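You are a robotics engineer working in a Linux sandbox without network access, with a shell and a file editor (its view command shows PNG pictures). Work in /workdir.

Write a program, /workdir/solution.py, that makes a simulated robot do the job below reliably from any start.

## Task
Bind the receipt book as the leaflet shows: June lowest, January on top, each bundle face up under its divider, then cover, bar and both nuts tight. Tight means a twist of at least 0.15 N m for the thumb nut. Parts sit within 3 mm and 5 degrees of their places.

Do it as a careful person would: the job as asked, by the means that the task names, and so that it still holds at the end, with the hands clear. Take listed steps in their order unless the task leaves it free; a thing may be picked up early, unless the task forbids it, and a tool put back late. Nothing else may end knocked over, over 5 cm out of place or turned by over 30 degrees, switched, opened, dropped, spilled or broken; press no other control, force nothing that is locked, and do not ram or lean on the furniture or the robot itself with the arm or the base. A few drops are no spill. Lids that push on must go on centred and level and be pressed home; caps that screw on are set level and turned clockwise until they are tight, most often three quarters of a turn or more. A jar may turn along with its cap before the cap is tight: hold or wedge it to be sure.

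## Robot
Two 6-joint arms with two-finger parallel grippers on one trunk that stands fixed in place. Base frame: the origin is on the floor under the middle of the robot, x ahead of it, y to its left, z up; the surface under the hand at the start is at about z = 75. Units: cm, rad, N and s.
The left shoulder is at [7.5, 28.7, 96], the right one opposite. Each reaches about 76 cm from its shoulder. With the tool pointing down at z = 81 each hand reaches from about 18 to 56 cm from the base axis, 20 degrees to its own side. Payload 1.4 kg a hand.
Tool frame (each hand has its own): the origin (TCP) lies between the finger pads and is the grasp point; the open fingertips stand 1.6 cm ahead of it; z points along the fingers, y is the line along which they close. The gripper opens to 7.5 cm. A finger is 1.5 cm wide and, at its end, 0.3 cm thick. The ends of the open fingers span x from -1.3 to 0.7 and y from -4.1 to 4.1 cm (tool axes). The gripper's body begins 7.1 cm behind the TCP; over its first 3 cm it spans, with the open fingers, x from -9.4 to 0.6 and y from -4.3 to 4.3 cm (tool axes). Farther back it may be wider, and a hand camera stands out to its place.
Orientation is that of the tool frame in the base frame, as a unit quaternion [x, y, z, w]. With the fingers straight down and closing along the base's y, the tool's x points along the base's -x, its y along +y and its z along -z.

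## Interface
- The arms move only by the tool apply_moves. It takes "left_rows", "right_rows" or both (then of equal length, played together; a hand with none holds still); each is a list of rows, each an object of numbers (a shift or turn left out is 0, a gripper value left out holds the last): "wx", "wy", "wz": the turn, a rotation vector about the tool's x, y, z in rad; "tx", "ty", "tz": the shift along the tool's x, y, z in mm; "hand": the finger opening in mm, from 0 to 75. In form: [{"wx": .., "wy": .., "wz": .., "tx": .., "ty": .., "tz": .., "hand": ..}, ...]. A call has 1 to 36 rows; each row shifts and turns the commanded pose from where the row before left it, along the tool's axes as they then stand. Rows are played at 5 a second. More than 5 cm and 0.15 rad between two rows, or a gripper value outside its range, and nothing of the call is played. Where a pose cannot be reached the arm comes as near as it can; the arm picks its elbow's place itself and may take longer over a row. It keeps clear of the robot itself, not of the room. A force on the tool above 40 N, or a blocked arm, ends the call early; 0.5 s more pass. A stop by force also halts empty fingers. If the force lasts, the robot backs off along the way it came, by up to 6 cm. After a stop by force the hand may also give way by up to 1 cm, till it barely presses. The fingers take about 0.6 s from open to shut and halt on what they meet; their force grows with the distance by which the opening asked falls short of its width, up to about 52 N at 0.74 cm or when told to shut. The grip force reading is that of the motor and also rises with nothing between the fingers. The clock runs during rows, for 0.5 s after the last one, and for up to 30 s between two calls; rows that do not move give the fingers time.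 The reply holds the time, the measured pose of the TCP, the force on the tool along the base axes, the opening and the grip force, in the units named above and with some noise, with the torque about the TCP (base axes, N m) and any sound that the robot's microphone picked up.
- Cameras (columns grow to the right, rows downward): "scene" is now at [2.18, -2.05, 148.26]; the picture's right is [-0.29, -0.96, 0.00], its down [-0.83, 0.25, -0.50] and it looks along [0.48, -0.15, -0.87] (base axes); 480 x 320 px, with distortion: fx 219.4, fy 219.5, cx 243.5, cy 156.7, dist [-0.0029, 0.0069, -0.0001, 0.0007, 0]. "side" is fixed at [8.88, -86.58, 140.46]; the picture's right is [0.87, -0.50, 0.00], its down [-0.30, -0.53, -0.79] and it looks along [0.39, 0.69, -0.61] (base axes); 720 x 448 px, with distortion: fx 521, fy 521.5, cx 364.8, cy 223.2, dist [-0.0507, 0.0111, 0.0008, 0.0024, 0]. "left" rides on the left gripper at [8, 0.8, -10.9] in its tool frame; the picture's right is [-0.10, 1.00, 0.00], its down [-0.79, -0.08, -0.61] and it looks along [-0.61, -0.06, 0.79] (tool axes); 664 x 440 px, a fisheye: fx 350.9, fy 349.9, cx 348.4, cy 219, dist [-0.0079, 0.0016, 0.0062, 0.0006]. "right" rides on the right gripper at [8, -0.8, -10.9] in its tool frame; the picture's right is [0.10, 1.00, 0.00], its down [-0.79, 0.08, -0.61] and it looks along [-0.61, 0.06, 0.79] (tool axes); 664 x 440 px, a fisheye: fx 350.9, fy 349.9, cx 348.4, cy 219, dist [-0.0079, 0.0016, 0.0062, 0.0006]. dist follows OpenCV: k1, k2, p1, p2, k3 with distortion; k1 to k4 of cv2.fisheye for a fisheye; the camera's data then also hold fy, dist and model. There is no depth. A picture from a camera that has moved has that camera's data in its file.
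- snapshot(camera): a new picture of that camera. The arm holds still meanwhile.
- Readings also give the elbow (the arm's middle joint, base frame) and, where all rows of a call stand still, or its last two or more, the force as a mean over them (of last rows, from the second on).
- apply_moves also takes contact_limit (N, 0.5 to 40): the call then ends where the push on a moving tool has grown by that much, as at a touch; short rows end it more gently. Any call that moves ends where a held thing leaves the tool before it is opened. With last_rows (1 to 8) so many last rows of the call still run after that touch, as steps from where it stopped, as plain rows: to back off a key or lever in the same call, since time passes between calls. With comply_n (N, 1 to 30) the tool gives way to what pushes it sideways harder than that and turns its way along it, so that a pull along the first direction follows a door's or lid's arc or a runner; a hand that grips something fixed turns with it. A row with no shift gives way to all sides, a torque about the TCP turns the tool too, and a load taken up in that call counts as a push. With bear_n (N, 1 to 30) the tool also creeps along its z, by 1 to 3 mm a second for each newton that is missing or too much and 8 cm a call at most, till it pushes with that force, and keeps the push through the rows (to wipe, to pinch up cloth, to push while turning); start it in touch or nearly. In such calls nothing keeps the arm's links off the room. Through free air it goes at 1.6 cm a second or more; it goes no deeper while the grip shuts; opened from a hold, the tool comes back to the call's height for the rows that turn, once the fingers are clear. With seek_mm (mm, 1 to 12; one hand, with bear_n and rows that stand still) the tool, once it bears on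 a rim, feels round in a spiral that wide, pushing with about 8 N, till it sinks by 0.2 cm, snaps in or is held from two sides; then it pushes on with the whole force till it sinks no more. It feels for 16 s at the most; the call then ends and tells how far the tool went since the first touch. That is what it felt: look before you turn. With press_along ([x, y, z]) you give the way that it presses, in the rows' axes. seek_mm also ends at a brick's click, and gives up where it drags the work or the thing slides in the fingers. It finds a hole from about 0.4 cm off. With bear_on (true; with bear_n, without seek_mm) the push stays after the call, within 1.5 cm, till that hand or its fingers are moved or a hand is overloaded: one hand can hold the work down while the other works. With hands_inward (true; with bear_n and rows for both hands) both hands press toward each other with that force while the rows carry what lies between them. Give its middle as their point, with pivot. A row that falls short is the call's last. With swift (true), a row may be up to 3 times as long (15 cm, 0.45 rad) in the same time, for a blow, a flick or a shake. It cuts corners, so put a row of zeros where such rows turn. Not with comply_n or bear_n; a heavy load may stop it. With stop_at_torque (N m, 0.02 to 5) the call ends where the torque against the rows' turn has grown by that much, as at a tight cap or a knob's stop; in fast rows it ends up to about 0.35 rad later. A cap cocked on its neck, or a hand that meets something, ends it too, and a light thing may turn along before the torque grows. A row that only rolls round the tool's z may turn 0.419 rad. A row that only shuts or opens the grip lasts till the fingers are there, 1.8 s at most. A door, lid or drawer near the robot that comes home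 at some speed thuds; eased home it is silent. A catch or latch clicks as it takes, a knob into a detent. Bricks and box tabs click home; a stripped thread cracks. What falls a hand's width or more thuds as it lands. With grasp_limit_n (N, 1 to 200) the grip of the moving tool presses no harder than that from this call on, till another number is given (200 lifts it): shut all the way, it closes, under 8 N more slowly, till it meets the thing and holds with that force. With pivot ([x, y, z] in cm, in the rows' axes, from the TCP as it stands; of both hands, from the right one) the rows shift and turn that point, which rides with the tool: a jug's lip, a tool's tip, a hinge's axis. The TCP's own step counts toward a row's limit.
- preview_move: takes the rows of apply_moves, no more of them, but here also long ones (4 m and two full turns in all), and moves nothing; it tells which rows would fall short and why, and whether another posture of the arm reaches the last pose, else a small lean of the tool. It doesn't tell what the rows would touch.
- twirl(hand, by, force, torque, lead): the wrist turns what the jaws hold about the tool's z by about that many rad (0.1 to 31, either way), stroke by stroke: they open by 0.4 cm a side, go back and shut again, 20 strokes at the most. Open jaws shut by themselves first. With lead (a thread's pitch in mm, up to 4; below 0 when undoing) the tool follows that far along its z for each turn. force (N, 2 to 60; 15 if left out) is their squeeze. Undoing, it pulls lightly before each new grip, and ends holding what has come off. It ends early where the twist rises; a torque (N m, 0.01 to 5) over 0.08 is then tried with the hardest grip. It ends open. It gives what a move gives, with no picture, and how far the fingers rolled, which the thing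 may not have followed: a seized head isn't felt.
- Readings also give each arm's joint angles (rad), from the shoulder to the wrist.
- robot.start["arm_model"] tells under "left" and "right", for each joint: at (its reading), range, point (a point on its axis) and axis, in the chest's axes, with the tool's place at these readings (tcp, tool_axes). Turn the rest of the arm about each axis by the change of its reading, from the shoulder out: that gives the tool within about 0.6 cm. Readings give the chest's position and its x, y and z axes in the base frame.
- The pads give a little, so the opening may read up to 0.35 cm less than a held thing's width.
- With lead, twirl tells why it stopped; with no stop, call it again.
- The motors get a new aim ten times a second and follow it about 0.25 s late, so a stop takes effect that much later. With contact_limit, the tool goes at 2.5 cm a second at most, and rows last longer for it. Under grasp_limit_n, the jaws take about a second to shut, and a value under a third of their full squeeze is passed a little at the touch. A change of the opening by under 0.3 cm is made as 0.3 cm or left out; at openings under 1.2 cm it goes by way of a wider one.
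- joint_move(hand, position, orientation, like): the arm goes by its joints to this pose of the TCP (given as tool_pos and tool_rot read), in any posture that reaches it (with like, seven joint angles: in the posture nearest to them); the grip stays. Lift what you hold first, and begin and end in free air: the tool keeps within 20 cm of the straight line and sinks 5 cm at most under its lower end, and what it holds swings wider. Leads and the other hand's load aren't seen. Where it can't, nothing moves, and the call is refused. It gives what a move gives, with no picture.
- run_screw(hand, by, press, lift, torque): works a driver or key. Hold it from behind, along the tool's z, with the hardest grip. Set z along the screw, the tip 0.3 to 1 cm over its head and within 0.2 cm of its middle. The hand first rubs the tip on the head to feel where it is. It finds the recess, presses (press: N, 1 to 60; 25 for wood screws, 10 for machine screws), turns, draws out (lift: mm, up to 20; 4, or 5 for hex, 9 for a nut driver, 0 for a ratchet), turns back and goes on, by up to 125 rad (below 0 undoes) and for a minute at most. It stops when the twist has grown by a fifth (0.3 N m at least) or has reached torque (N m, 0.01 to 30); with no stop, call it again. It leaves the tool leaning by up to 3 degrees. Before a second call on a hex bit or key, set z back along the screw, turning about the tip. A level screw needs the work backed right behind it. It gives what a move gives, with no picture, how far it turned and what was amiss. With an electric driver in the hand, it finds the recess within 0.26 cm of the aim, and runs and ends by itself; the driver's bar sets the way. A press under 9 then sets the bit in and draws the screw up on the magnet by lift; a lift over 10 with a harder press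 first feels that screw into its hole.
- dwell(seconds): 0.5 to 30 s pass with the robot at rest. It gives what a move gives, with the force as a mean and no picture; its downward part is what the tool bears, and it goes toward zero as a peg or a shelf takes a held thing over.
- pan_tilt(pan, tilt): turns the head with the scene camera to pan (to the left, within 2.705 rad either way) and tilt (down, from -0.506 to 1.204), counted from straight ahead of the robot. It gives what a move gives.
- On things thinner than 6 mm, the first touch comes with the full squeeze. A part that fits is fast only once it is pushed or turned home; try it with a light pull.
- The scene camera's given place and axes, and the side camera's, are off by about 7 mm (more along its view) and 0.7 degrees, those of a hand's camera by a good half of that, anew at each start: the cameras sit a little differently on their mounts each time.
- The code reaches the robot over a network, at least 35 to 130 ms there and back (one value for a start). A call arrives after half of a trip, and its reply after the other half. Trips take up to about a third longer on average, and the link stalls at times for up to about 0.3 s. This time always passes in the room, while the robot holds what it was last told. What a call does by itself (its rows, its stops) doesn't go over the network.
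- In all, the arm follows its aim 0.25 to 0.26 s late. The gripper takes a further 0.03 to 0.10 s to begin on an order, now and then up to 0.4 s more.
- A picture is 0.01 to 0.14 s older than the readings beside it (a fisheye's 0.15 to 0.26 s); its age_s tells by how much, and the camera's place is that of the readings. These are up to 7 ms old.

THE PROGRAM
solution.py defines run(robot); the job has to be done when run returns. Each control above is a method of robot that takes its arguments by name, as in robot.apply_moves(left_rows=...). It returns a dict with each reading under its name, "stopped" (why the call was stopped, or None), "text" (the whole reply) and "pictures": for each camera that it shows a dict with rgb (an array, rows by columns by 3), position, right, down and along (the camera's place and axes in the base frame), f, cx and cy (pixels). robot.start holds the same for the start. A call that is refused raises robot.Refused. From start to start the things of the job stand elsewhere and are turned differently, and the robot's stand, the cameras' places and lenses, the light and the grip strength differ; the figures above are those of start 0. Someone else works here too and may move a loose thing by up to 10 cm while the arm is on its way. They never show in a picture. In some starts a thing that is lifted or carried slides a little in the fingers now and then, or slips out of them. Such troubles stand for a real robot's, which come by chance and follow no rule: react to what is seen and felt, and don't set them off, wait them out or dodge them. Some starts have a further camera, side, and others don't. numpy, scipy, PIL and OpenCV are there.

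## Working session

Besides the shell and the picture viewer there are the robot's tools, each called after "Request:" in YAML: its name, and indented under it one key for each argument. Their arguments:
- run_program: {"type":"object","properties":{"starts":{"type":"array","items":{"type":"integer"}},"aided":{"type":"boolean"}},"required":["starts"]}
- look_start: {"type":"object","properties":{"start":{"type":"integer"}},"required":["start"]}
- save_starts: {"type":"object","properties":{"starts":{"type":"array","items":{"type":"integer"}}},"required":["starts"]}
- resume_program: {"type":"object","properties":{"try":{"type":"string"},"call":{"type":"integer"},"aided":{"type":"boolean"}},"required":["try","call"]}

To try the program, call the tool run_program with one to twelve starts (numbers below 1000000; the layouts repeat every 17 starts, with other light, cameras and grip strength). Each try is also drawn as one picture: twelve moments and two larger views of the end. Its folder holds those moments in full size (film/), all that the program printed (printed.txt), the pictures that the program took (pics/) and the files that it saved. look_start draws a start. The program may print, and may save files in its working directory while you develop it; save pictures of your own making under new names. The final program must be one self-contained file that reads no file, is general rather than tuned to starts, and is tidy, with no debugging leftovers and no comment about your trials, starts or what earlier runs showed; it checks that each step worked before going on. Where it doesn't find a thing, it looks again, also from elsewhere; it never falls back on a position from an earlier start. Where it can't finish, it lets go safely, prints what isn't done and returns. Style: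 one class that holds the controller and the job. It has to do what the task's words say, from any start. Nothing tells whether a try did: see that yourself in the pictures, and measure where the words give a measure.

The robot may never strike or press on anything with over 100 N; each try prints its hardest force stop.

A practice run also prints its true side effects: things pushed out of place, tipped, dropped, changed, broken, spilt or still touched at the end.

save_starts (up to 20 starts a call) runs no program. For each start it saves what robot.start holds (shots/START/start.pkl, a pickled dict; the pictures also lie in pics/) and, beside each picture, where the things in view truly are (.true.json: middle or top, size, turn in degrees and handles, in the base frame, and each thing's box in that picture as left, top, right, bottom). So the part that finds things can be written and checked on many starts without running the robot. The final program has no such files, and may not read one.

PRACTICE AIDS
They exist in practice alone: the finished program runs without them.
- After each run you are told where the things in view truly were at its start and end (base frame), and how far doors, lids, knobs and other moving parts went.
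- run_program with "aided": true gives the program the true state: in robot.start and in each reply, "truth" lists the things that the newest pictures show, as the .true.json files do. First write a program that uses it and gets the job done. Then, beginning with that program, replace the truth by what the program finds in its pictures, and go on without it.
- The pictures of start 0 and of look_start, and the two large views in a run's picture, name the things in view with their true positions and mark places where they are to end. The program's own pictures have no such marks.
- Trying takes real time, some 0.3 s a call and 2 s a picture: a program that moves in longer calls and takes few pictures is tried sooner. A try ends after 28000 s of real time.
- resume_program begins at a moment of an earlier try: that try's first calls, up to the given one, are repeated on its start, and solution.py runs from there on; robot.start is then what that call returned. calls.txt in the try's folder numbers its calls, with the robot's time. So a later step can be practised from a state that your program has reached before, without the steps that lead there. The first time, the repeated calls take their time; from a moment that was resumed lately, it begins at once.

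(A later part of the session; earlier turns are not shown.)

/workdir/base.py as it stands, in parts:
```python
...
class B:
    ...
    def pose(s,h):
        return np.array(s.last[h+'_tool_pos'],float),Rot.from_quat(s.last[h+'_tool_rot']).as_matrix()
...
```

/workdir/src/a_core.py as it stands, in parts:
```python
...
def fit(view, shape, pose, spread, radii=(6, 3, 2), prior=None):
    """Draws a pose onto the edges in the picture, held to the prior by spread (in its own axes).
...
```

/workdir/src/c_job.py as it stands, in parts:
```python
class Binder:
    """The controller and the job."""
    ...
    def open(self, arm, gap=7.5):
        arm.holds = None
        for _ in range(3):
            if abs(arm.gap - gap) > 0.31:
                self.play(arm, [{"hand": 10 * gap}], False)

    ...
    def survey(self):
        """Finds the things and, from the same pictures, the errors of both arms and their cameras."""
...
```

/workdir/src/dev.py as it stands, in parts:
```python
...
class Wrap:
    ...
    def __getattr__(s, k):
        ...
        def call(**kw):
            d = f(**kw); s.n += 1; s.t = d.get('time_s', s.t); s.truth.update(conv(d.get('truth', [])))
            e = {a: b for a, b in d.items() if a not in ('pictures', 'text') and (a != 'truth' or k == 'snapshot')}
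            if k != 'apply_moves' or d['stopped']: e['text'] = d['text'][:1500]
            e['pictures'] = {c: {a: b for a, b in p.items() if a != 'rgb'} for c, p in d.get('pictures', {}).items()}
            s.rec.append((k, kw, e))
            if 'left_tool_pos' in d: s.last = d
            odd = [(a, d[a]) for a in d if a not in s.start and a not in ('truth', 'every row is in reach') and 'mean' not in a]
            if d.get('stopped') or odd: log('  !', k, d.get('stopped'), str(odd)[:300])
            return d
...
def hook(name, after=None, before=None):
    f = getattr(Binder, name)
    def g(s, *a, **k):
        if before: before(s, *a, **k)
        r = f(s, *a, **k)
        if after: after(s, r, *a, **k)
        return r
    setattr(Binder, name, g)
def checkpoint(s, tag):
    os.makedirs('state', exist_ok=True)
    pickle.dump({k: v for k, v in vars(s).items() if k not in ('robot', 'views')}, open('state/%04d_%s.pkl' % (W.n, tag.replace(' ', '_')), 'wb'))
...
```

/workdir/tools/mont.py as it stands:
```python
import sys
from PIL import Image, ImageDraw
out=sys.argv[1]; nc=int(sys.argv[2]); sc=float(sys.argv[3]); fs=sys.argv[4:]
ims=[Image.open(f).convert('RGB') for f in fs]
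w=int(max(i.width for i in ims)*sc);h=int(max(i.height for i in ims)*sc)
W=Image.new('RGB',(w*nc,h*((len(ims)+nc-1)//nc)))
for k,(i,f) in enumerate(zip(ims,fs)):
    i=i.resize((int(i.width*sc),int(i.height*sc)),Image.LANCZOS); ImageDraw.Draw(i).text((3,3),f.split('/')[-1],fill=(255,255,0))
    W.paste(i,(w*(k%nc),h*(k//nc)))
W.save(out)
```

Request:
run_program:
  starts: [2,7,0,13]
  aided: true

```text
start 2: the program ran to its end; ended at 65 s after 56 calls; force stops 0; side effects: none; picture: runs/008_start2/film.png
truly, at the start (base frame, cm): posted back board middle [40.5, -7.0, 79.7], turned -90.0 degrees; purple receipt bundle middle [28.0, 13.9, 77.1], turned -90.0 degrees; purple divider middle [44.6, -28.3, 76.8], turned -90.0 degrees; blue receipt bundle middle [44.4, 5.4, 77.1], turned -90.0 degrees; blue divider middle [28.2, -19.9, 76.8], turned -90.0 degrees; green receipt bundle middle [28.0, 22.3, 77.1], turned -90.0 degrees; green divider middle [44.6, -36.7, 76.8], turned -90.0 degrees; yellow receipt bundle middle [44.4, 22.2, 77.1], turned -90.0 degrees; yellow divider middle [28.2, -36.7, 76.8], turned -90.0 degrees; orange receipt bundle middle [28.0, 5.5, 77.1], turned -90.0 degrees; orange divider middle [44.6, -19.9, 76.8], turned -90.0 degrees; pink receipt bundle middle [44.4, 13.8, 77.1], turned -90.0 degrees; pink divider middle [28.2, -28.3, 76.8], turned -90.0 degrees; book cover middle [45.2, -45.1, 76.9], turned -90.0 degrees; press bar middle [28.8, -45.1, 76.9], turned -90.0 degrees; thumb nut middle [31.3, 30.7, 76.6], turned -90.0 degrees
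truly, at the end (base frame, cm): posted back board middle [40.5, -7.0, 79.7], turned -90.0 degrees; purple receipt bundle middle [28.0, 13.9, 77.1], turned -90.0 degrees; purple divider middle [44.6, -28.3, 76.8], turned -90.0 degrees; blue receipt bundle middle [44.4, 5.4, 77.1], turned -90.0 degrees; blue divider middle [28.2, -19.9, 76.8], turned -90.0 degrees; green receipt bundle middle [28.0, 22.3, 77.1], turned -90.0 degrees; green divider middle [44.6, -36.7, 76.8], turned -90.0 degrees; yellow receipt bundle middle [44.4, 22.2, 77.1], turned -90.0 degrees; yellow divider middle [28.2, -36.7, 76.8], turned -90.0 degrees; orange receipt bundle middle [28.0, 5.5, 77.1], turned -90.0 degrees; orange divider middle [44.6, -19.9, 76.8], turned -90.0 degrees; pink receipt bundle middle [44.4, 13.8, 77.1], turned -90.0 degrees; pink divider middle [28.2, -28.3, 76.8], turned -90.0 degrees; book cover middle [45.2, -45.1, 76.9], turned -90.0 degrees; press bar middle [28.8, -45.1, 76.9], turned -90.0 degrees; thumb nut middle [31.3, 30.7, 76.6], turned -90.0 degrees

start 7: the program ran to its end; ended at 66 s after 56 calls; force stops 0; side effects: none; picture: runs/008_start7/film.png
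truly, at the start (base frame, cm): posted back board middle [35.5, -2.0, 79.7], turned -90.0 degrees; purple receipt bundle middle [23.6, 18.7, 77.1], turned -90.0 degrees; purple divider middle [39.6, -23.3, 76.8], turned -90.0 degrees; blue receipt bundle middle [39.9, 10.2, 77.1], turned -90.0 degrees; blue divider middle [23.2, -14.9, 76.8], turned -90.0 degrees; green receipt bundle middle [23.6, 27.1, 77.1], turned -90.0 degrees; green divider middle [39.6, -31.7, 76.8], turned -90.0 degrees; yellow receipt bundle middle [40.0, 27.0, 77.1], turned -90.0 degrees; yellow divider middle [23.2, -31.7, 76.8], turned -90.0 degrees; orange receipt bundle middle [23.5, 10.3, 77.1], turned -90.0 degrees; orange divider middle [39.6, -14.9, 76.8], turned -90.0 degrees; pink receipt bundle middle [40.0, 18.6, 77.1], turned -90.0 degrees; pink divider middle [23.2, -23.3, 76.8], turned -90.0 degrees; book cover middle [40.2, -40.1, 76.9], turned -90.0 degrees; press bar middle [23.8, -40.1, 76.9], turned -90.0 degrees; thumb nut middle [26.9, 35.5, 76.6], turned -90.0 degrees
truly, at the end (base frame, cm): posted back board middle [35.5, -2.0, 79.7], turned -90.0 degrees; purple receipt bundle middle [23.6, 18.7, 77.1], turned -90.0 degrees; purple divider middle [39.6, -23.3, 76.8], turned -90.0 degrees; blue receipt bundle middle [39.9, 10.2, 77.1], turned -90.0 degrees; blue divider middle [23.2, -14.9, 76.8], turned -90.0 degrees; green receipt bundle middle [23.6, 27.1, 77.1], turned -90.0 degrees; green divider middle [39.6, -31.7, 76.8], turned -90.0 degrees; yellow receipt bundle middle [40.0, 27.0, 77.1], turned -90.0 degrees; yellow divider middle [23.2, -31.7, 76.8], turned -90.0 degrees; orange receipt bundle middle [23.5, 10.3, 77.1], turned -90.0 degrees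; orange divider middle [39.6, -14.9, 76.8], turned -90.0 degrees; pink receipt bundle middle [40.0, 18.6, 77.1], turned -90.0 degrees; pink divider middle [23.2, -23.3, 76.8], turned -90.0 degrees; book cover middle [40.2, -40.1, 76.9], turned -90.0 degrees; press bar middle [23.8, -40.1, 76.9], turned -90.0 degrees; thumb nut middle [26.9, 35.5, 76.6], turned -90.0 degrees

start 0: the program ran to its end; ended at 64 s after 56 calls; force stops 0; side effects: none; picture: runs/008_start0/film.png
truly, at the start (base frame, cm): posted back board middle [50.5, -12.0, 79.7], turned -90.0 degrees; purple receipt bundle middle [39.2, 9.9, 77.1], turned -93.0 degrees; purple divider middle [54.6, -33.3, 76.8], turned -90.0 degrees; blue receipt bundle middle [55.1, 0.7, 77.1], turned -93.0 degrees; blue divider middle [38.2, -24.9, 76.8], turned -90.0 degrees; green receipt bundle middle [39.6, 18.3, 77.1], turned -93.0 degrees; green divider middle [54.6, -41.7, 76.8], turned -90.0 degrees; yellow receipt bundle middle [56.0, 17.4, 77.1], turned -93.0 degrees; yellow divider middle [38.2, -41.7, 76.8], turned -90.0 degrees; orange receipt bundle middle [38.8, 1.5, 77.1], turned -93.0 degrees; orange divider middle [54.6, -24.9, 76.8], turned -90.0 degrees; pink receipt bundle middle [55.5, 9.1, 77.1], turned -93.0 degrees; pink divider middle [38.2, -33.3, 76.8], turned -90.0 degrees; book cover middle [55.2, -50.1, 76.9], turned -90.0 degrees; press bar middle [38.8, -50.1, 76.9], turned -90.0 degrees; thumb nut middle [43.2, 26.5, 76.6], turned -93.0 degrees
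truly, at the end (base frame, cm): posted back board middle [50.5, -12.0, 79.7], turned -90.0 degrees; purple receipt bundle middle [39.2, 9.9, 77.1], turned -93.0 degrees; purple divider middle [54.6, -33.3, 76.8], turned -90.0 degrees; blue receipt bundle middle [55.1, 0.7, 77.1], turned -93.0 degrees; blue divider middle [38.2, -24.9, 76.8], turned -90.0 degrees; green receipt bundle middle [39.6, 18.3, 77.1], turned -93.0 degrees; green divider middle [54.6, -41.7, 76.8], turned -90.0 degrees; yellow receipt bundle middle [56.0, 17.4, 77.1], turned -93.0 degrees; yellow divider middle [38.2, -41.7, 76.8], turned -90.0 degrees; orange receipt bundle middle [38.8, 1.5, 77.1], turned -93.0 degrees; orange divider middle [54.6, -24.9, 76.8], turned -90.0 degrees; pink receipt bundle middle [55.5, 9.1, 77.1], turned -93.0 degrees; pink divider middle [38.2, -33.3, 76.8], turned -90.0 degrees; book cover middle [55.2, -50.1, 76.9], turned -90.0 degrees; press bar middle [38.8, -50.1, 76.9], turned -90.0 degrees; thumb nut middle [43.2, 26.5, 76.6], turned -93.0 degrees

start 13: the program ran to its end; ended at 64 s after 56 calls; force stops 0; side effects: none; picture: runs/008_start13/film.png
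truly, at the start (base frame, cm): posted back board middle [45.5, -2.0, 79.7], turned -90.0 degrees; purple receipt bundle middle [34.9, 19.3, 77.1], turned -91.0 degrees; purple divider middle [49.6, -23.3, 76.8], turned -90.0 degrees; blue receipt bundle middle [51.2, 10.7, 77.1], turned -91.0 degrees; blue divider middle [33.2, -14.9, 76.8], turned -90.0 degrees; green receipt bundle middle [35.0, 27.7, 77.1], turned -91.0 degrees; green divider middle [49.6, -31.7, 76.8], turned -90.0 degrees; yellow receipt bundle middle [51.4, 27.5, 77.1], turned -91.0 degrees; yellow divider middle [33.2, -31.7, 76.8], turned -90.0 degrees; orange receipt bundle middle [34.8, 10.9, 77.1], turned -91.0 degrees; orange divider middle [49.6, -14.9, 76.8], turned -90.0 degrees; pink receipt bundle middle [51.3, 19.1, 77.1], turned -91.0 degrees; pink divider middle [33.2, -23.3, 76.8], turned -90.0 degrees; book cover middle [50.2, -40.1, 76.9], turned -90.0 degrees; press bar middle [33.8, -40.1, 76.9], turned -90.0 degrees; thumb nut middle [57.3, 35.3, 76.6], turned 128.0 degrees
truly, at the end (base frame, cm): posted back board middle [45.5, -2.0, 79.7], turned -90.0 degrees; purple receipt bundle middle [34.9, 19.3, 77.1], turned -91.0 degrees; purple divider middle [49.6, -23.3, 76.8], turned -90.0 degrees; blue receipt bundle middle [51.2, 10.7, 77.1], turned -91.0 degrees; blue divider middle [33.2, -14.9, 76.8], turned -90.0 degrees; green receipt bundle middle [35.0, 27.7, 77.1], turned -91.0 degrees; green divider middle [49.6, -31.7, 76.8], turned -90.0 degrees; yellow receipt bundle middle [51.4, 27.5, 77.1], turned -91.0 degrees; yellow divider middle [33.2, -31.7, 76.8], turned -90.0 degrees; orange receipt bundle middle [34.8, 10.9, 77.1], turned -91.0 degrees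; orange divider middle [49.6, -14.9, 76.8], turned -90.0 degrees; pink receipt bundle middle [51.3, 19.1, 77.1], turned -91.0 degrees; pink divider middle [33.2, -23.3, 76.8], turned -90.0 degrees; book cover middle [50.2, -40.1, 76.9], turned -90.0 degrees; press bar middle [33.8, -40.1, 76.9], turned -90.0 degrees; thumb nut middle [57.3, 35.3, 76.6], turned 128.0 degrees
```

```bash
cd /workdir; for s in 2 7 0 13; do echo == $s; cut -c1-420 runs/008_start$s/log.txt | tail -9; done
```

```text
== 2
[52 61]   ! apply_moves None [("left joints allow a turn about the tool's z of", [2.269, -1.92])]
[53 61]   ! snapshot None [('taken', '')]
[54 64]   ! apply_moves None [("left joints allow a turn about the tool's z of", [3.142, -0.873])]
[55 65]   ! apply_moves None [("left joints allow a turn about the tool's z of", [3.142, -0.873])]
[56 65]   ! snapshot None [('taken', '')]
[56 65] left errors/spread [-0.95 -0.25 -0.42  0.35 -0.62 -0.55 -0.79  0.04  0.98  0.2  -0.32 -0.32 -1.1   0.72 -0.5   0.19  0.04 -0.53  0.25  0.62]
[56 65] right errors/spread [ 0.22  0.23 -1.18 -1.57 -0.46  0.54 -0.85  0.01 -0.98 -0.2   0.22 -1.03 -1.09  0.17 -0.56  0.25  1.04 -0.48 -0.11  0.16]
[56 65] missing ['March divider', 'cover', 'bar']
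[56 65] gauge err 8.1,7.3,-0.4mm -0.2,-0.1,1.0deg wrong [('June bundle', 'err 162.6,-1.4,1.2mm 0.2,0.1,-0.1deg'), ('January bundle', 'err -1.4,82.9,1.7mm 0.2,0.1,-0.2deg'), ('March bundle', 'err -158.1,-588.7,-1.2mm 0.2,0.1,-0.2deg')]
== 7
[52 63]   ! apply_moves None [("left joints allow a turn about the tool's z of", [2.269, -2.094])]
[53 63]   ! snapshot None [('taken', '')]
[54 66]   ! apply_moves None [("left joints allow a turn about the tool's z of", [3.142, -1.047])]
[55 66]   ! apply_moves None [("left joints allow a turn about the tool's z of", [3.142, -1.047])]
[56 66]   ! snapshot None [('taken', '')]
[56 66] left errors/spread [ 0.33 -1.23 -0.87 -0.88  0.55  0.66 -0.64  0.44 -0.61 -0.14 -0.4  -0.54 -0.89 -0.25 -0.4  -0.55 -0.57  0.42  0.43 -0.23]
[56 66] right errors/spread [-0.4   0.7  -1.21  0.25 -0.39 -0.17 -0.81  0.29  0.61  0.14 -0.13  0.07 -1.86 -0.3  -0.18 -0.31 -0.46 -1.4   0.15 -0.08]
[56 66] missing ['May bundle', 'March bundle', 'March divider', 'February divider', 'January divider', 'bar']
[56 66] gauge err 2.9,-0.2,0.1mm -0.3,-0.0,-0.3deg wrong [('June bundle', 'err 161.7,-85.9,1.0mm 0.4,0.1,-0.2deg'), ('April bundle', 'err 161.7,-3.6,1.6mm 0.4,0.1,-0.1deg'), ('February bundle', 'err 164.5,-250.2,-2.6mm 0.4,0.0,-0.0deg')]
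== 0
[52 61]   ! apply_moves None [("left joints allow a turn about the tool's z of", [2.618, -1.396])]
[53 61]   ! snapshot None [('taken', '')]
[54 64]   ! apply_moves None [("left joints allow a turn about the tool's z of", [3.142, -0.873])]
[55 64]   ! apply_moves None [("left joints allow a turn about the tool's z of", [3.142, -0.873])]
[56 64]   ! snapshot None [('taken', '')]
[56 64] left errors/spread [ 0.    0.    0.    0.    0.    0.    0.    0.    0.    0.    0.    0.    0.    0.   -0.55  1.24 -1.56 -0.4  -0.17  0.14]
[56 64] right errors/spread [ 0.   -0.26 -0.28 -1.33  0.46  0.62 -0.76 -0.46 -0.   -0.    0.3  -0.33 -0.59  0.   -0.46  1.06  2.06 -1.62  0.69 -0.18]
[56 64] missing ['June divider', 'April bundle', 'February divider', 'bar']
[56 64] gauge err 21.2,-4.2,-0.1mm -0.0,-0.1,-0.7deg wrong [('February bundle', 'err 172.3,-256.1,-0.7mm 0.0,0.1,3.1deg'), ('January bundle', 'err -165.4,-86.2,0.3mm -0.0,0.1,0.3deg'), ('June bundle', 'err 178.0,-425.0,-0.8mm 0.0,0.1,2.9deg'), ('March bundle', 'err -199.4,-132.7,0.3mm 0.0,0.1,-6.3deg')]
== 13
[52 61]   ! apply_moves None [("left joints allow a turn about the tool's z of", [1.92, -2.269])]
[53 61]   ! snapshot None [('taken', '')]
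[54 63]   ! apply_moves None [("left joints allow a turn about the tool's z of", [2.967, -1.047])]
[55 64]   ! apply_moves None [("left joints allow a turn about the tool's z of", [2.967, -1.047])]
[56 64]   ! snapshot None [('taken', '')]
[56 64] left errors/spread [-0.18  0.15 -0.97 -0.21 -0.39  0.4  -0.8   0.14  0.01  0.09 -0.41 -0.17 -1.72  0.14 -0.26  0.2  -0.68 -0.96 -0.09  0.1 ]
[56 64] right errors/spread [-0.17  0.64 -1.85  0.03 -0.15 -0.38 -0.99  0.11 -0.01 -0.09 -0.19 -0.24 -0.77 -0.13  0.06  1.17  0.89  0.1   0.65  0.58]
[56 64] missing ['cover', 'bar']
[56 64] gauge err 1.6,-1.5,-0.1mm -0.3,-0.1,-0.2deg wrong []
```

```bash
cd /workdir; sed -i "s/('truth', 'every row is in reach') and 'mean' not in a/('truth', 'every row is in reach', 'taken') and 'mean' not in a and 'allow a turn' not in a/" src/dev.py
cat > tools/replay.py <<'E'
"""replay a run's replies offline: G,W = load(run)"""
import sys,os,pickle,glob,cv2,numpy as np
def code():
    G={'__name__':'sol'}
    for f in('a_core','b_map','c_job','d_job','dev','hooks'):
        p='/workdir/src/%s.py'%f; exec(compile(open(p).read(),p,'exec'),G)
    return G
class Fake:
    class Refused(Exception): pass
    def __init__(s,run):
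        s.run=run; s.start,s.rec=pickle.load(open(run+'/rec.pkl','rb')); s.i=0
        fs=sorted(glob.glob(run+'/pics/*.png'),key=lambda f:int(os.path.basename(f).split('_')[0]))
        first=[i for i,r in enumerate(s.rec) if r[0]=='snapshot'][-1]+1; s.off=int(os.path.basename(fs[-1]).split('_')[0])-first
        for c,p in s.start.get('pictures',{}).items():
            im=cv2.imread(run+'/pics/000_%s.png'%c)
            if im is not None: p['rgb']=im[...,::-1].copy()
    def __getattr__(s,k):
        def call(**kw):
            while s.rec[s.i][0]!=k:
                if k!='snapshot':
                    if k=='preview_move': return {'stopped':None,'text':'every row is in reach','every row is in reach':''}
                    return s.lastmove
                s.i+=1
            d=dict(s.rec[s.i][2]); s.i+=1; d.setdefault('text','')
            d['pictures']={c:dict(p,rgb=cv2.imread(s.run+'/pics/%03d_%s.png'%(s.i+s.off,c))[...,::-1].copy()) for c,p in d['pictures'].items()}
            if k=='apply_moves': s.lastmove=d
            return d
        return call
def load(run):
    G=code(); G['LOG']=sys.stdout; G['W']=G['Wrap'](Fake('/workdir/runs/'+run)); G['checkpoint']=lambda *a:None
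    return G,G['W']
def draw(v,fits,sc=1):
    im=v.rgb.copy(); im[v.clear==0]=im[v.clear==0]//4*3+np.uint8([0,0,50]); im=cv2.resize(im,None,fx=sc,fy=sc,interpolation=cv2.INTER_CUBIC)
    for f in fits:
        if f is None: continue
        for p,m,s in zip(f.pixels,f.matched,f.vis):
            if s: cv2.circle(im,tuple(np.int32((p+.5)*sc*8-4)),7,(0,255,0) if m else (255,0,0),-1,cv2.LINE_AA,3)
        cv2.putText(im,'%.2f'%f.quality,tuple(np.int32(f.pixels.mean(0)*sc-[15,0])),0,0.45,(0,90,255),2)
    return np.ascontiguousarray(im[...,::-1])
def sheet(ims,nc,f):
    ims=list(ims)+[ims[0]*0]*(-len(ims)%nc); cv2.imwrite('/workdir/v/'+f,np.vstack([np.hstack(ims[i:i+nc]) for i in range(0,len(ims),nc)]))
E
python tools/mont.py v/a.png 4 0.6 $(ls runs/008_start0/pics/*_left.png | sed -n '2p;4p;6p;7p') $(ls runs/008_start7/pics/*_left.png | sed -n '2p;4p;6p;7p') $(ls runs/008_start7/pics/*_right.png | sed -n '2p;4p;6p;7p')  $(ls runs/008_start2/pics/*_right.png | sed -n '2p;4p;6p;7p')
```

```text
(no output)
```

View /workdir/v/a.png

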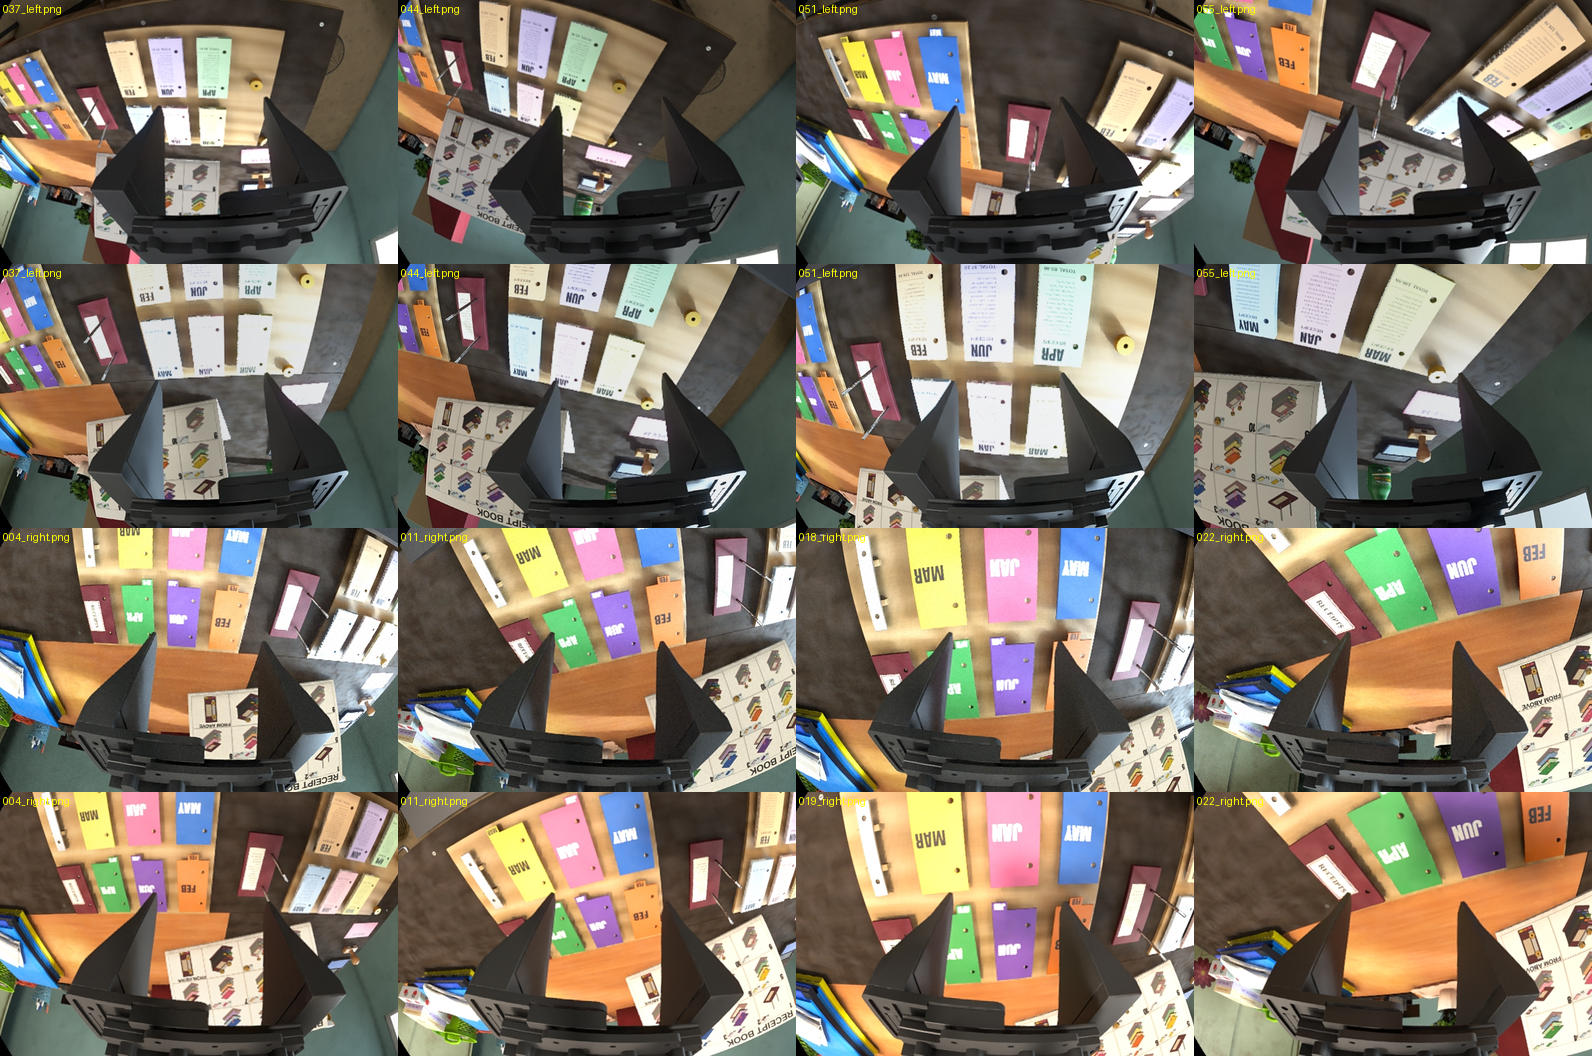

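```bash
cd /workdir/tools; cat > t3.py <<'E'
from replay import *
G,W=load(sys.argv[1]); globals().update({k:v for k,v in G.items() if k[0]!='_'})
ims=[]; allf=[]
f0=G['fit']
def f1(*a,**k):
    r=f0(*a,**k); allf.append(r); return r
G['fit']=f1
def after(s,r,view,marks,first):
    print(view.arm.side,first,[(x.thing.kind[0],*x.fit.pose[:3,3].round(0).astype(int).tolist(),round(float(x.fit.quality),2)) for x in r])
    ims.append(draw(view,[f for f in allf if f.quality>.58])); allf.clear()
hook('discover',after)
b=Binder(W); b.survey()
sheet([ims[int(i)] for i in sys.argv[2].split(',')],2,'a.png')
E
python t3.py 008_start0 0,4,9,13 | cut -c1-250
```

```text
[ WARN:0@0.512] global loadsave.cpp:275 findDecoder imread_('/workdir/runs/008_start0/pics/013_right.png'): can't open/read file: check file path/integrity
Traceback (most recent call last):
  File "/workdir/tools/t3.py", line 12, in <module>
    b=Binder(W); b.survey()
                 ~~~~~~~~^^
  File "/workdir/src/dev.py", line 47, in g
    r = f(s, *a, **k)
  File "/workdir/src/c_job.py", line 147, in survey
    views.append(self.look(arm))
                 ~~~~~~~~~^^^^^
  File "/workdir/src/c_job.py", line 103, in look
    view = make_view(self.robot.snapshot(camera=arm.side)["pictures"][arm.side])
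                     ~~~~~~~~~~~~~~~~~~~^^^^^^^^^^^^^^^^^
  File "/workdir/src/dev.py", line 27, in call
    d = f(**kw); s.n += 1; s.t = d.get('time_s', s.t); s.truth.update(conv(d.get('truth', [])))
  File "/workdir/tools/replay.py", line 25, in call
    d['pictures']={c:dict(p,rgb=cv2.imread(s.run+'/pics/%03d_%s.png'%(s.i+s.off,c))[...,::-1].copy()) for c,p in d['pictures'].items()}
                                ~~~~~~~~~~~~~~~~~~~~~~~~~~~~~~~~~~~~~~~~~~~~~~~~~~~^^^^^^^^^^
TypeError: 'NoneType' object is not subscriptable
```

View /workdir/v/a.png

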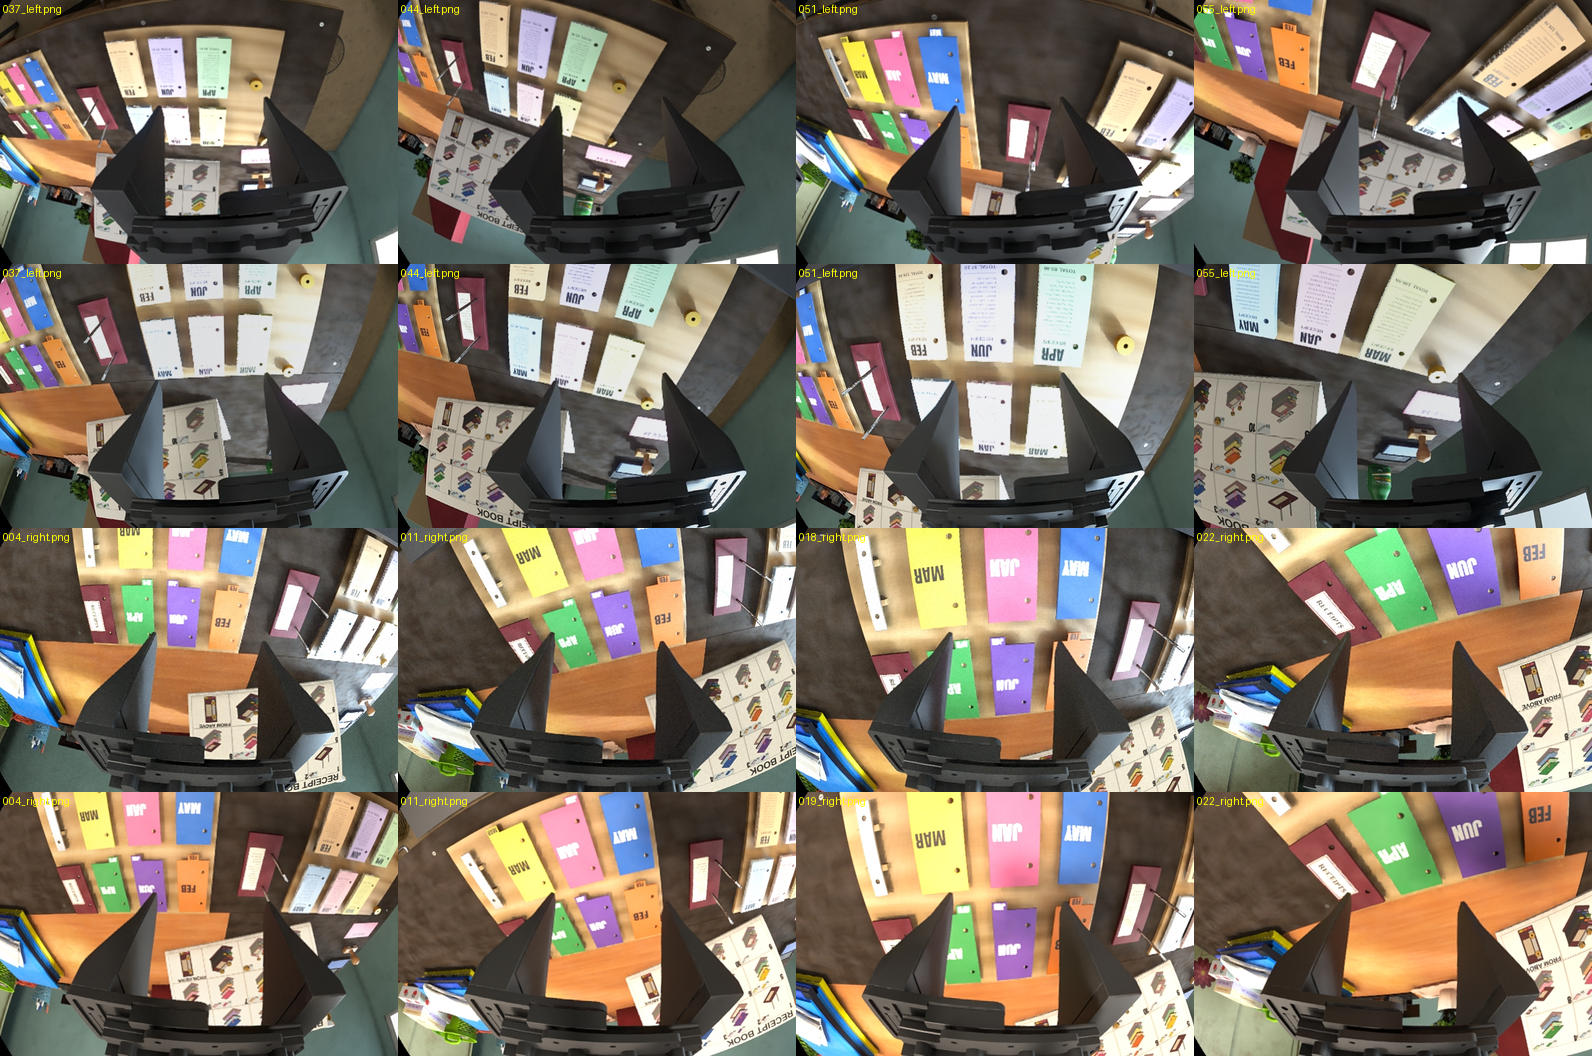

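```bash
cd /workdir/tools; rm ../v/a.png; head -8 ../runs/008_start0/calls.txt | cut -c1-120; python - <<'E'
s=open('replay.py').read()
a=s.index("        first=[i"); b=s.index("        for c,p in s.start")
s=s[:a]+"        idx=[i for i,r in enumerate(s.rec) if r[0]=='snapshot']; s.files=dict(zip(idx,fs[-len(idx):]))\n"+s[b:]
s=s.replace("s.run+'/pics/%03d_%s.png'%(s.i+s.off,c)","s.files[s.i-1]")
open('replay.py','w').write(s)
E
python t3.py 008_start0 0,4,9,13 | cut -c1-250
```

```text
1 2.6 s apply_moves
2 3.9 s apply_moves
3 4.6 s apply_moves
4 4.7 s snapshot
5 7.3 s apply_moves
6 8.0 s apply_moves
7 8.1 s snapshot
8 11.2 s apply_moves
right True [('b', 35, -43, 74, 0.77)]
right True [('s', 54, -5, 74, 0.96), ('s', 38, -4, 74, 0.92), ('s', 39, -30, 76, 0.91), ('b', 51, -17, 73, 0.91), ('s', 55, -30, 76, 0.85)]
right False [('s', 54, -1, 76, 0.94), ('s', 39, -26, 76, 0.92), ('s', 38, 0, 76, 0.87), ('s', 39, -34, 76, 0.77)]
right False [('s', 56, -43, 76, 0.91), ('s', 55, -51, 77, 0.91), ('s', 40, -26, 76, 0.85), ('s', 40, -43, 76, 0.83), ('s', 40, -34, 76, 0.77)]
right False [('s', 40, -34, 77, 0.88), ('s', 40, -42, 77, 0.87)]
right False [('b', 60, -49, 75, 0.87)]
right False [('s', 40, -42, 77, 0.92), ('s', 57, -34, 77, 0.87)]
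right False [('s', 40, -42, 77, 0.92), ('s', 57, -26, 77, 0.86), ('s', 57, -42, 77, 0.84), ('s', 57, -34, 77, 0.79)]
right False [('s', 40, -42, 77, 0.95), ('s', 41, -34, 77, 0.92), ('s', 41, -25, 77, 0.89), ('s', 57, -25, 77, 0.87), ('s', 57, -42, 77, 0.84), ('s', 57, -50, 77, 0.83)]
left True []
left True []
left True []
left True [('b', 65, -14, 74, 0.72)]
left True [('s', 38, 6, 76, 0.81)]
left True [('s', 37, 6, 79, 0.76)]
left False []
left False []
left False []
[56 64] left errors/spread [ 0.    0.    0.    0.    0.    0.    0.    0.    0.    0.    0.    0.    0.    0.   -0.55  1.24 -1.56 -0.4  -0.17  0.14]
[56 64] right errors/spread [ 0.   -0.26 -0.28 -1.33  0.46  0.62 -0.76 -0.46 -0.   -0.    0.3  -0.33 -0.59  0.   -0.46  1.06  2.06 -1.62  0.69 -0.18]
[56 64] missing ['June divider', 'April bundle', 'February divider', 'bar']
[56 64] gauge err 21.2,-4.2,-0.1mm -0.0,-0.1,-0.7deg wrong [('February bundle', 'err 172.3,-256.1,-0.7mm 0.0,0.1,3.1deg'), ('January bundle', 'err -165.4,-86.2,0.3mm -0.0,0.1,0.3deg'), ('June bundle', 'err 178.0,-425.0,-0.8mm 0.0,0.1,2.9deg'), ('Marc
```

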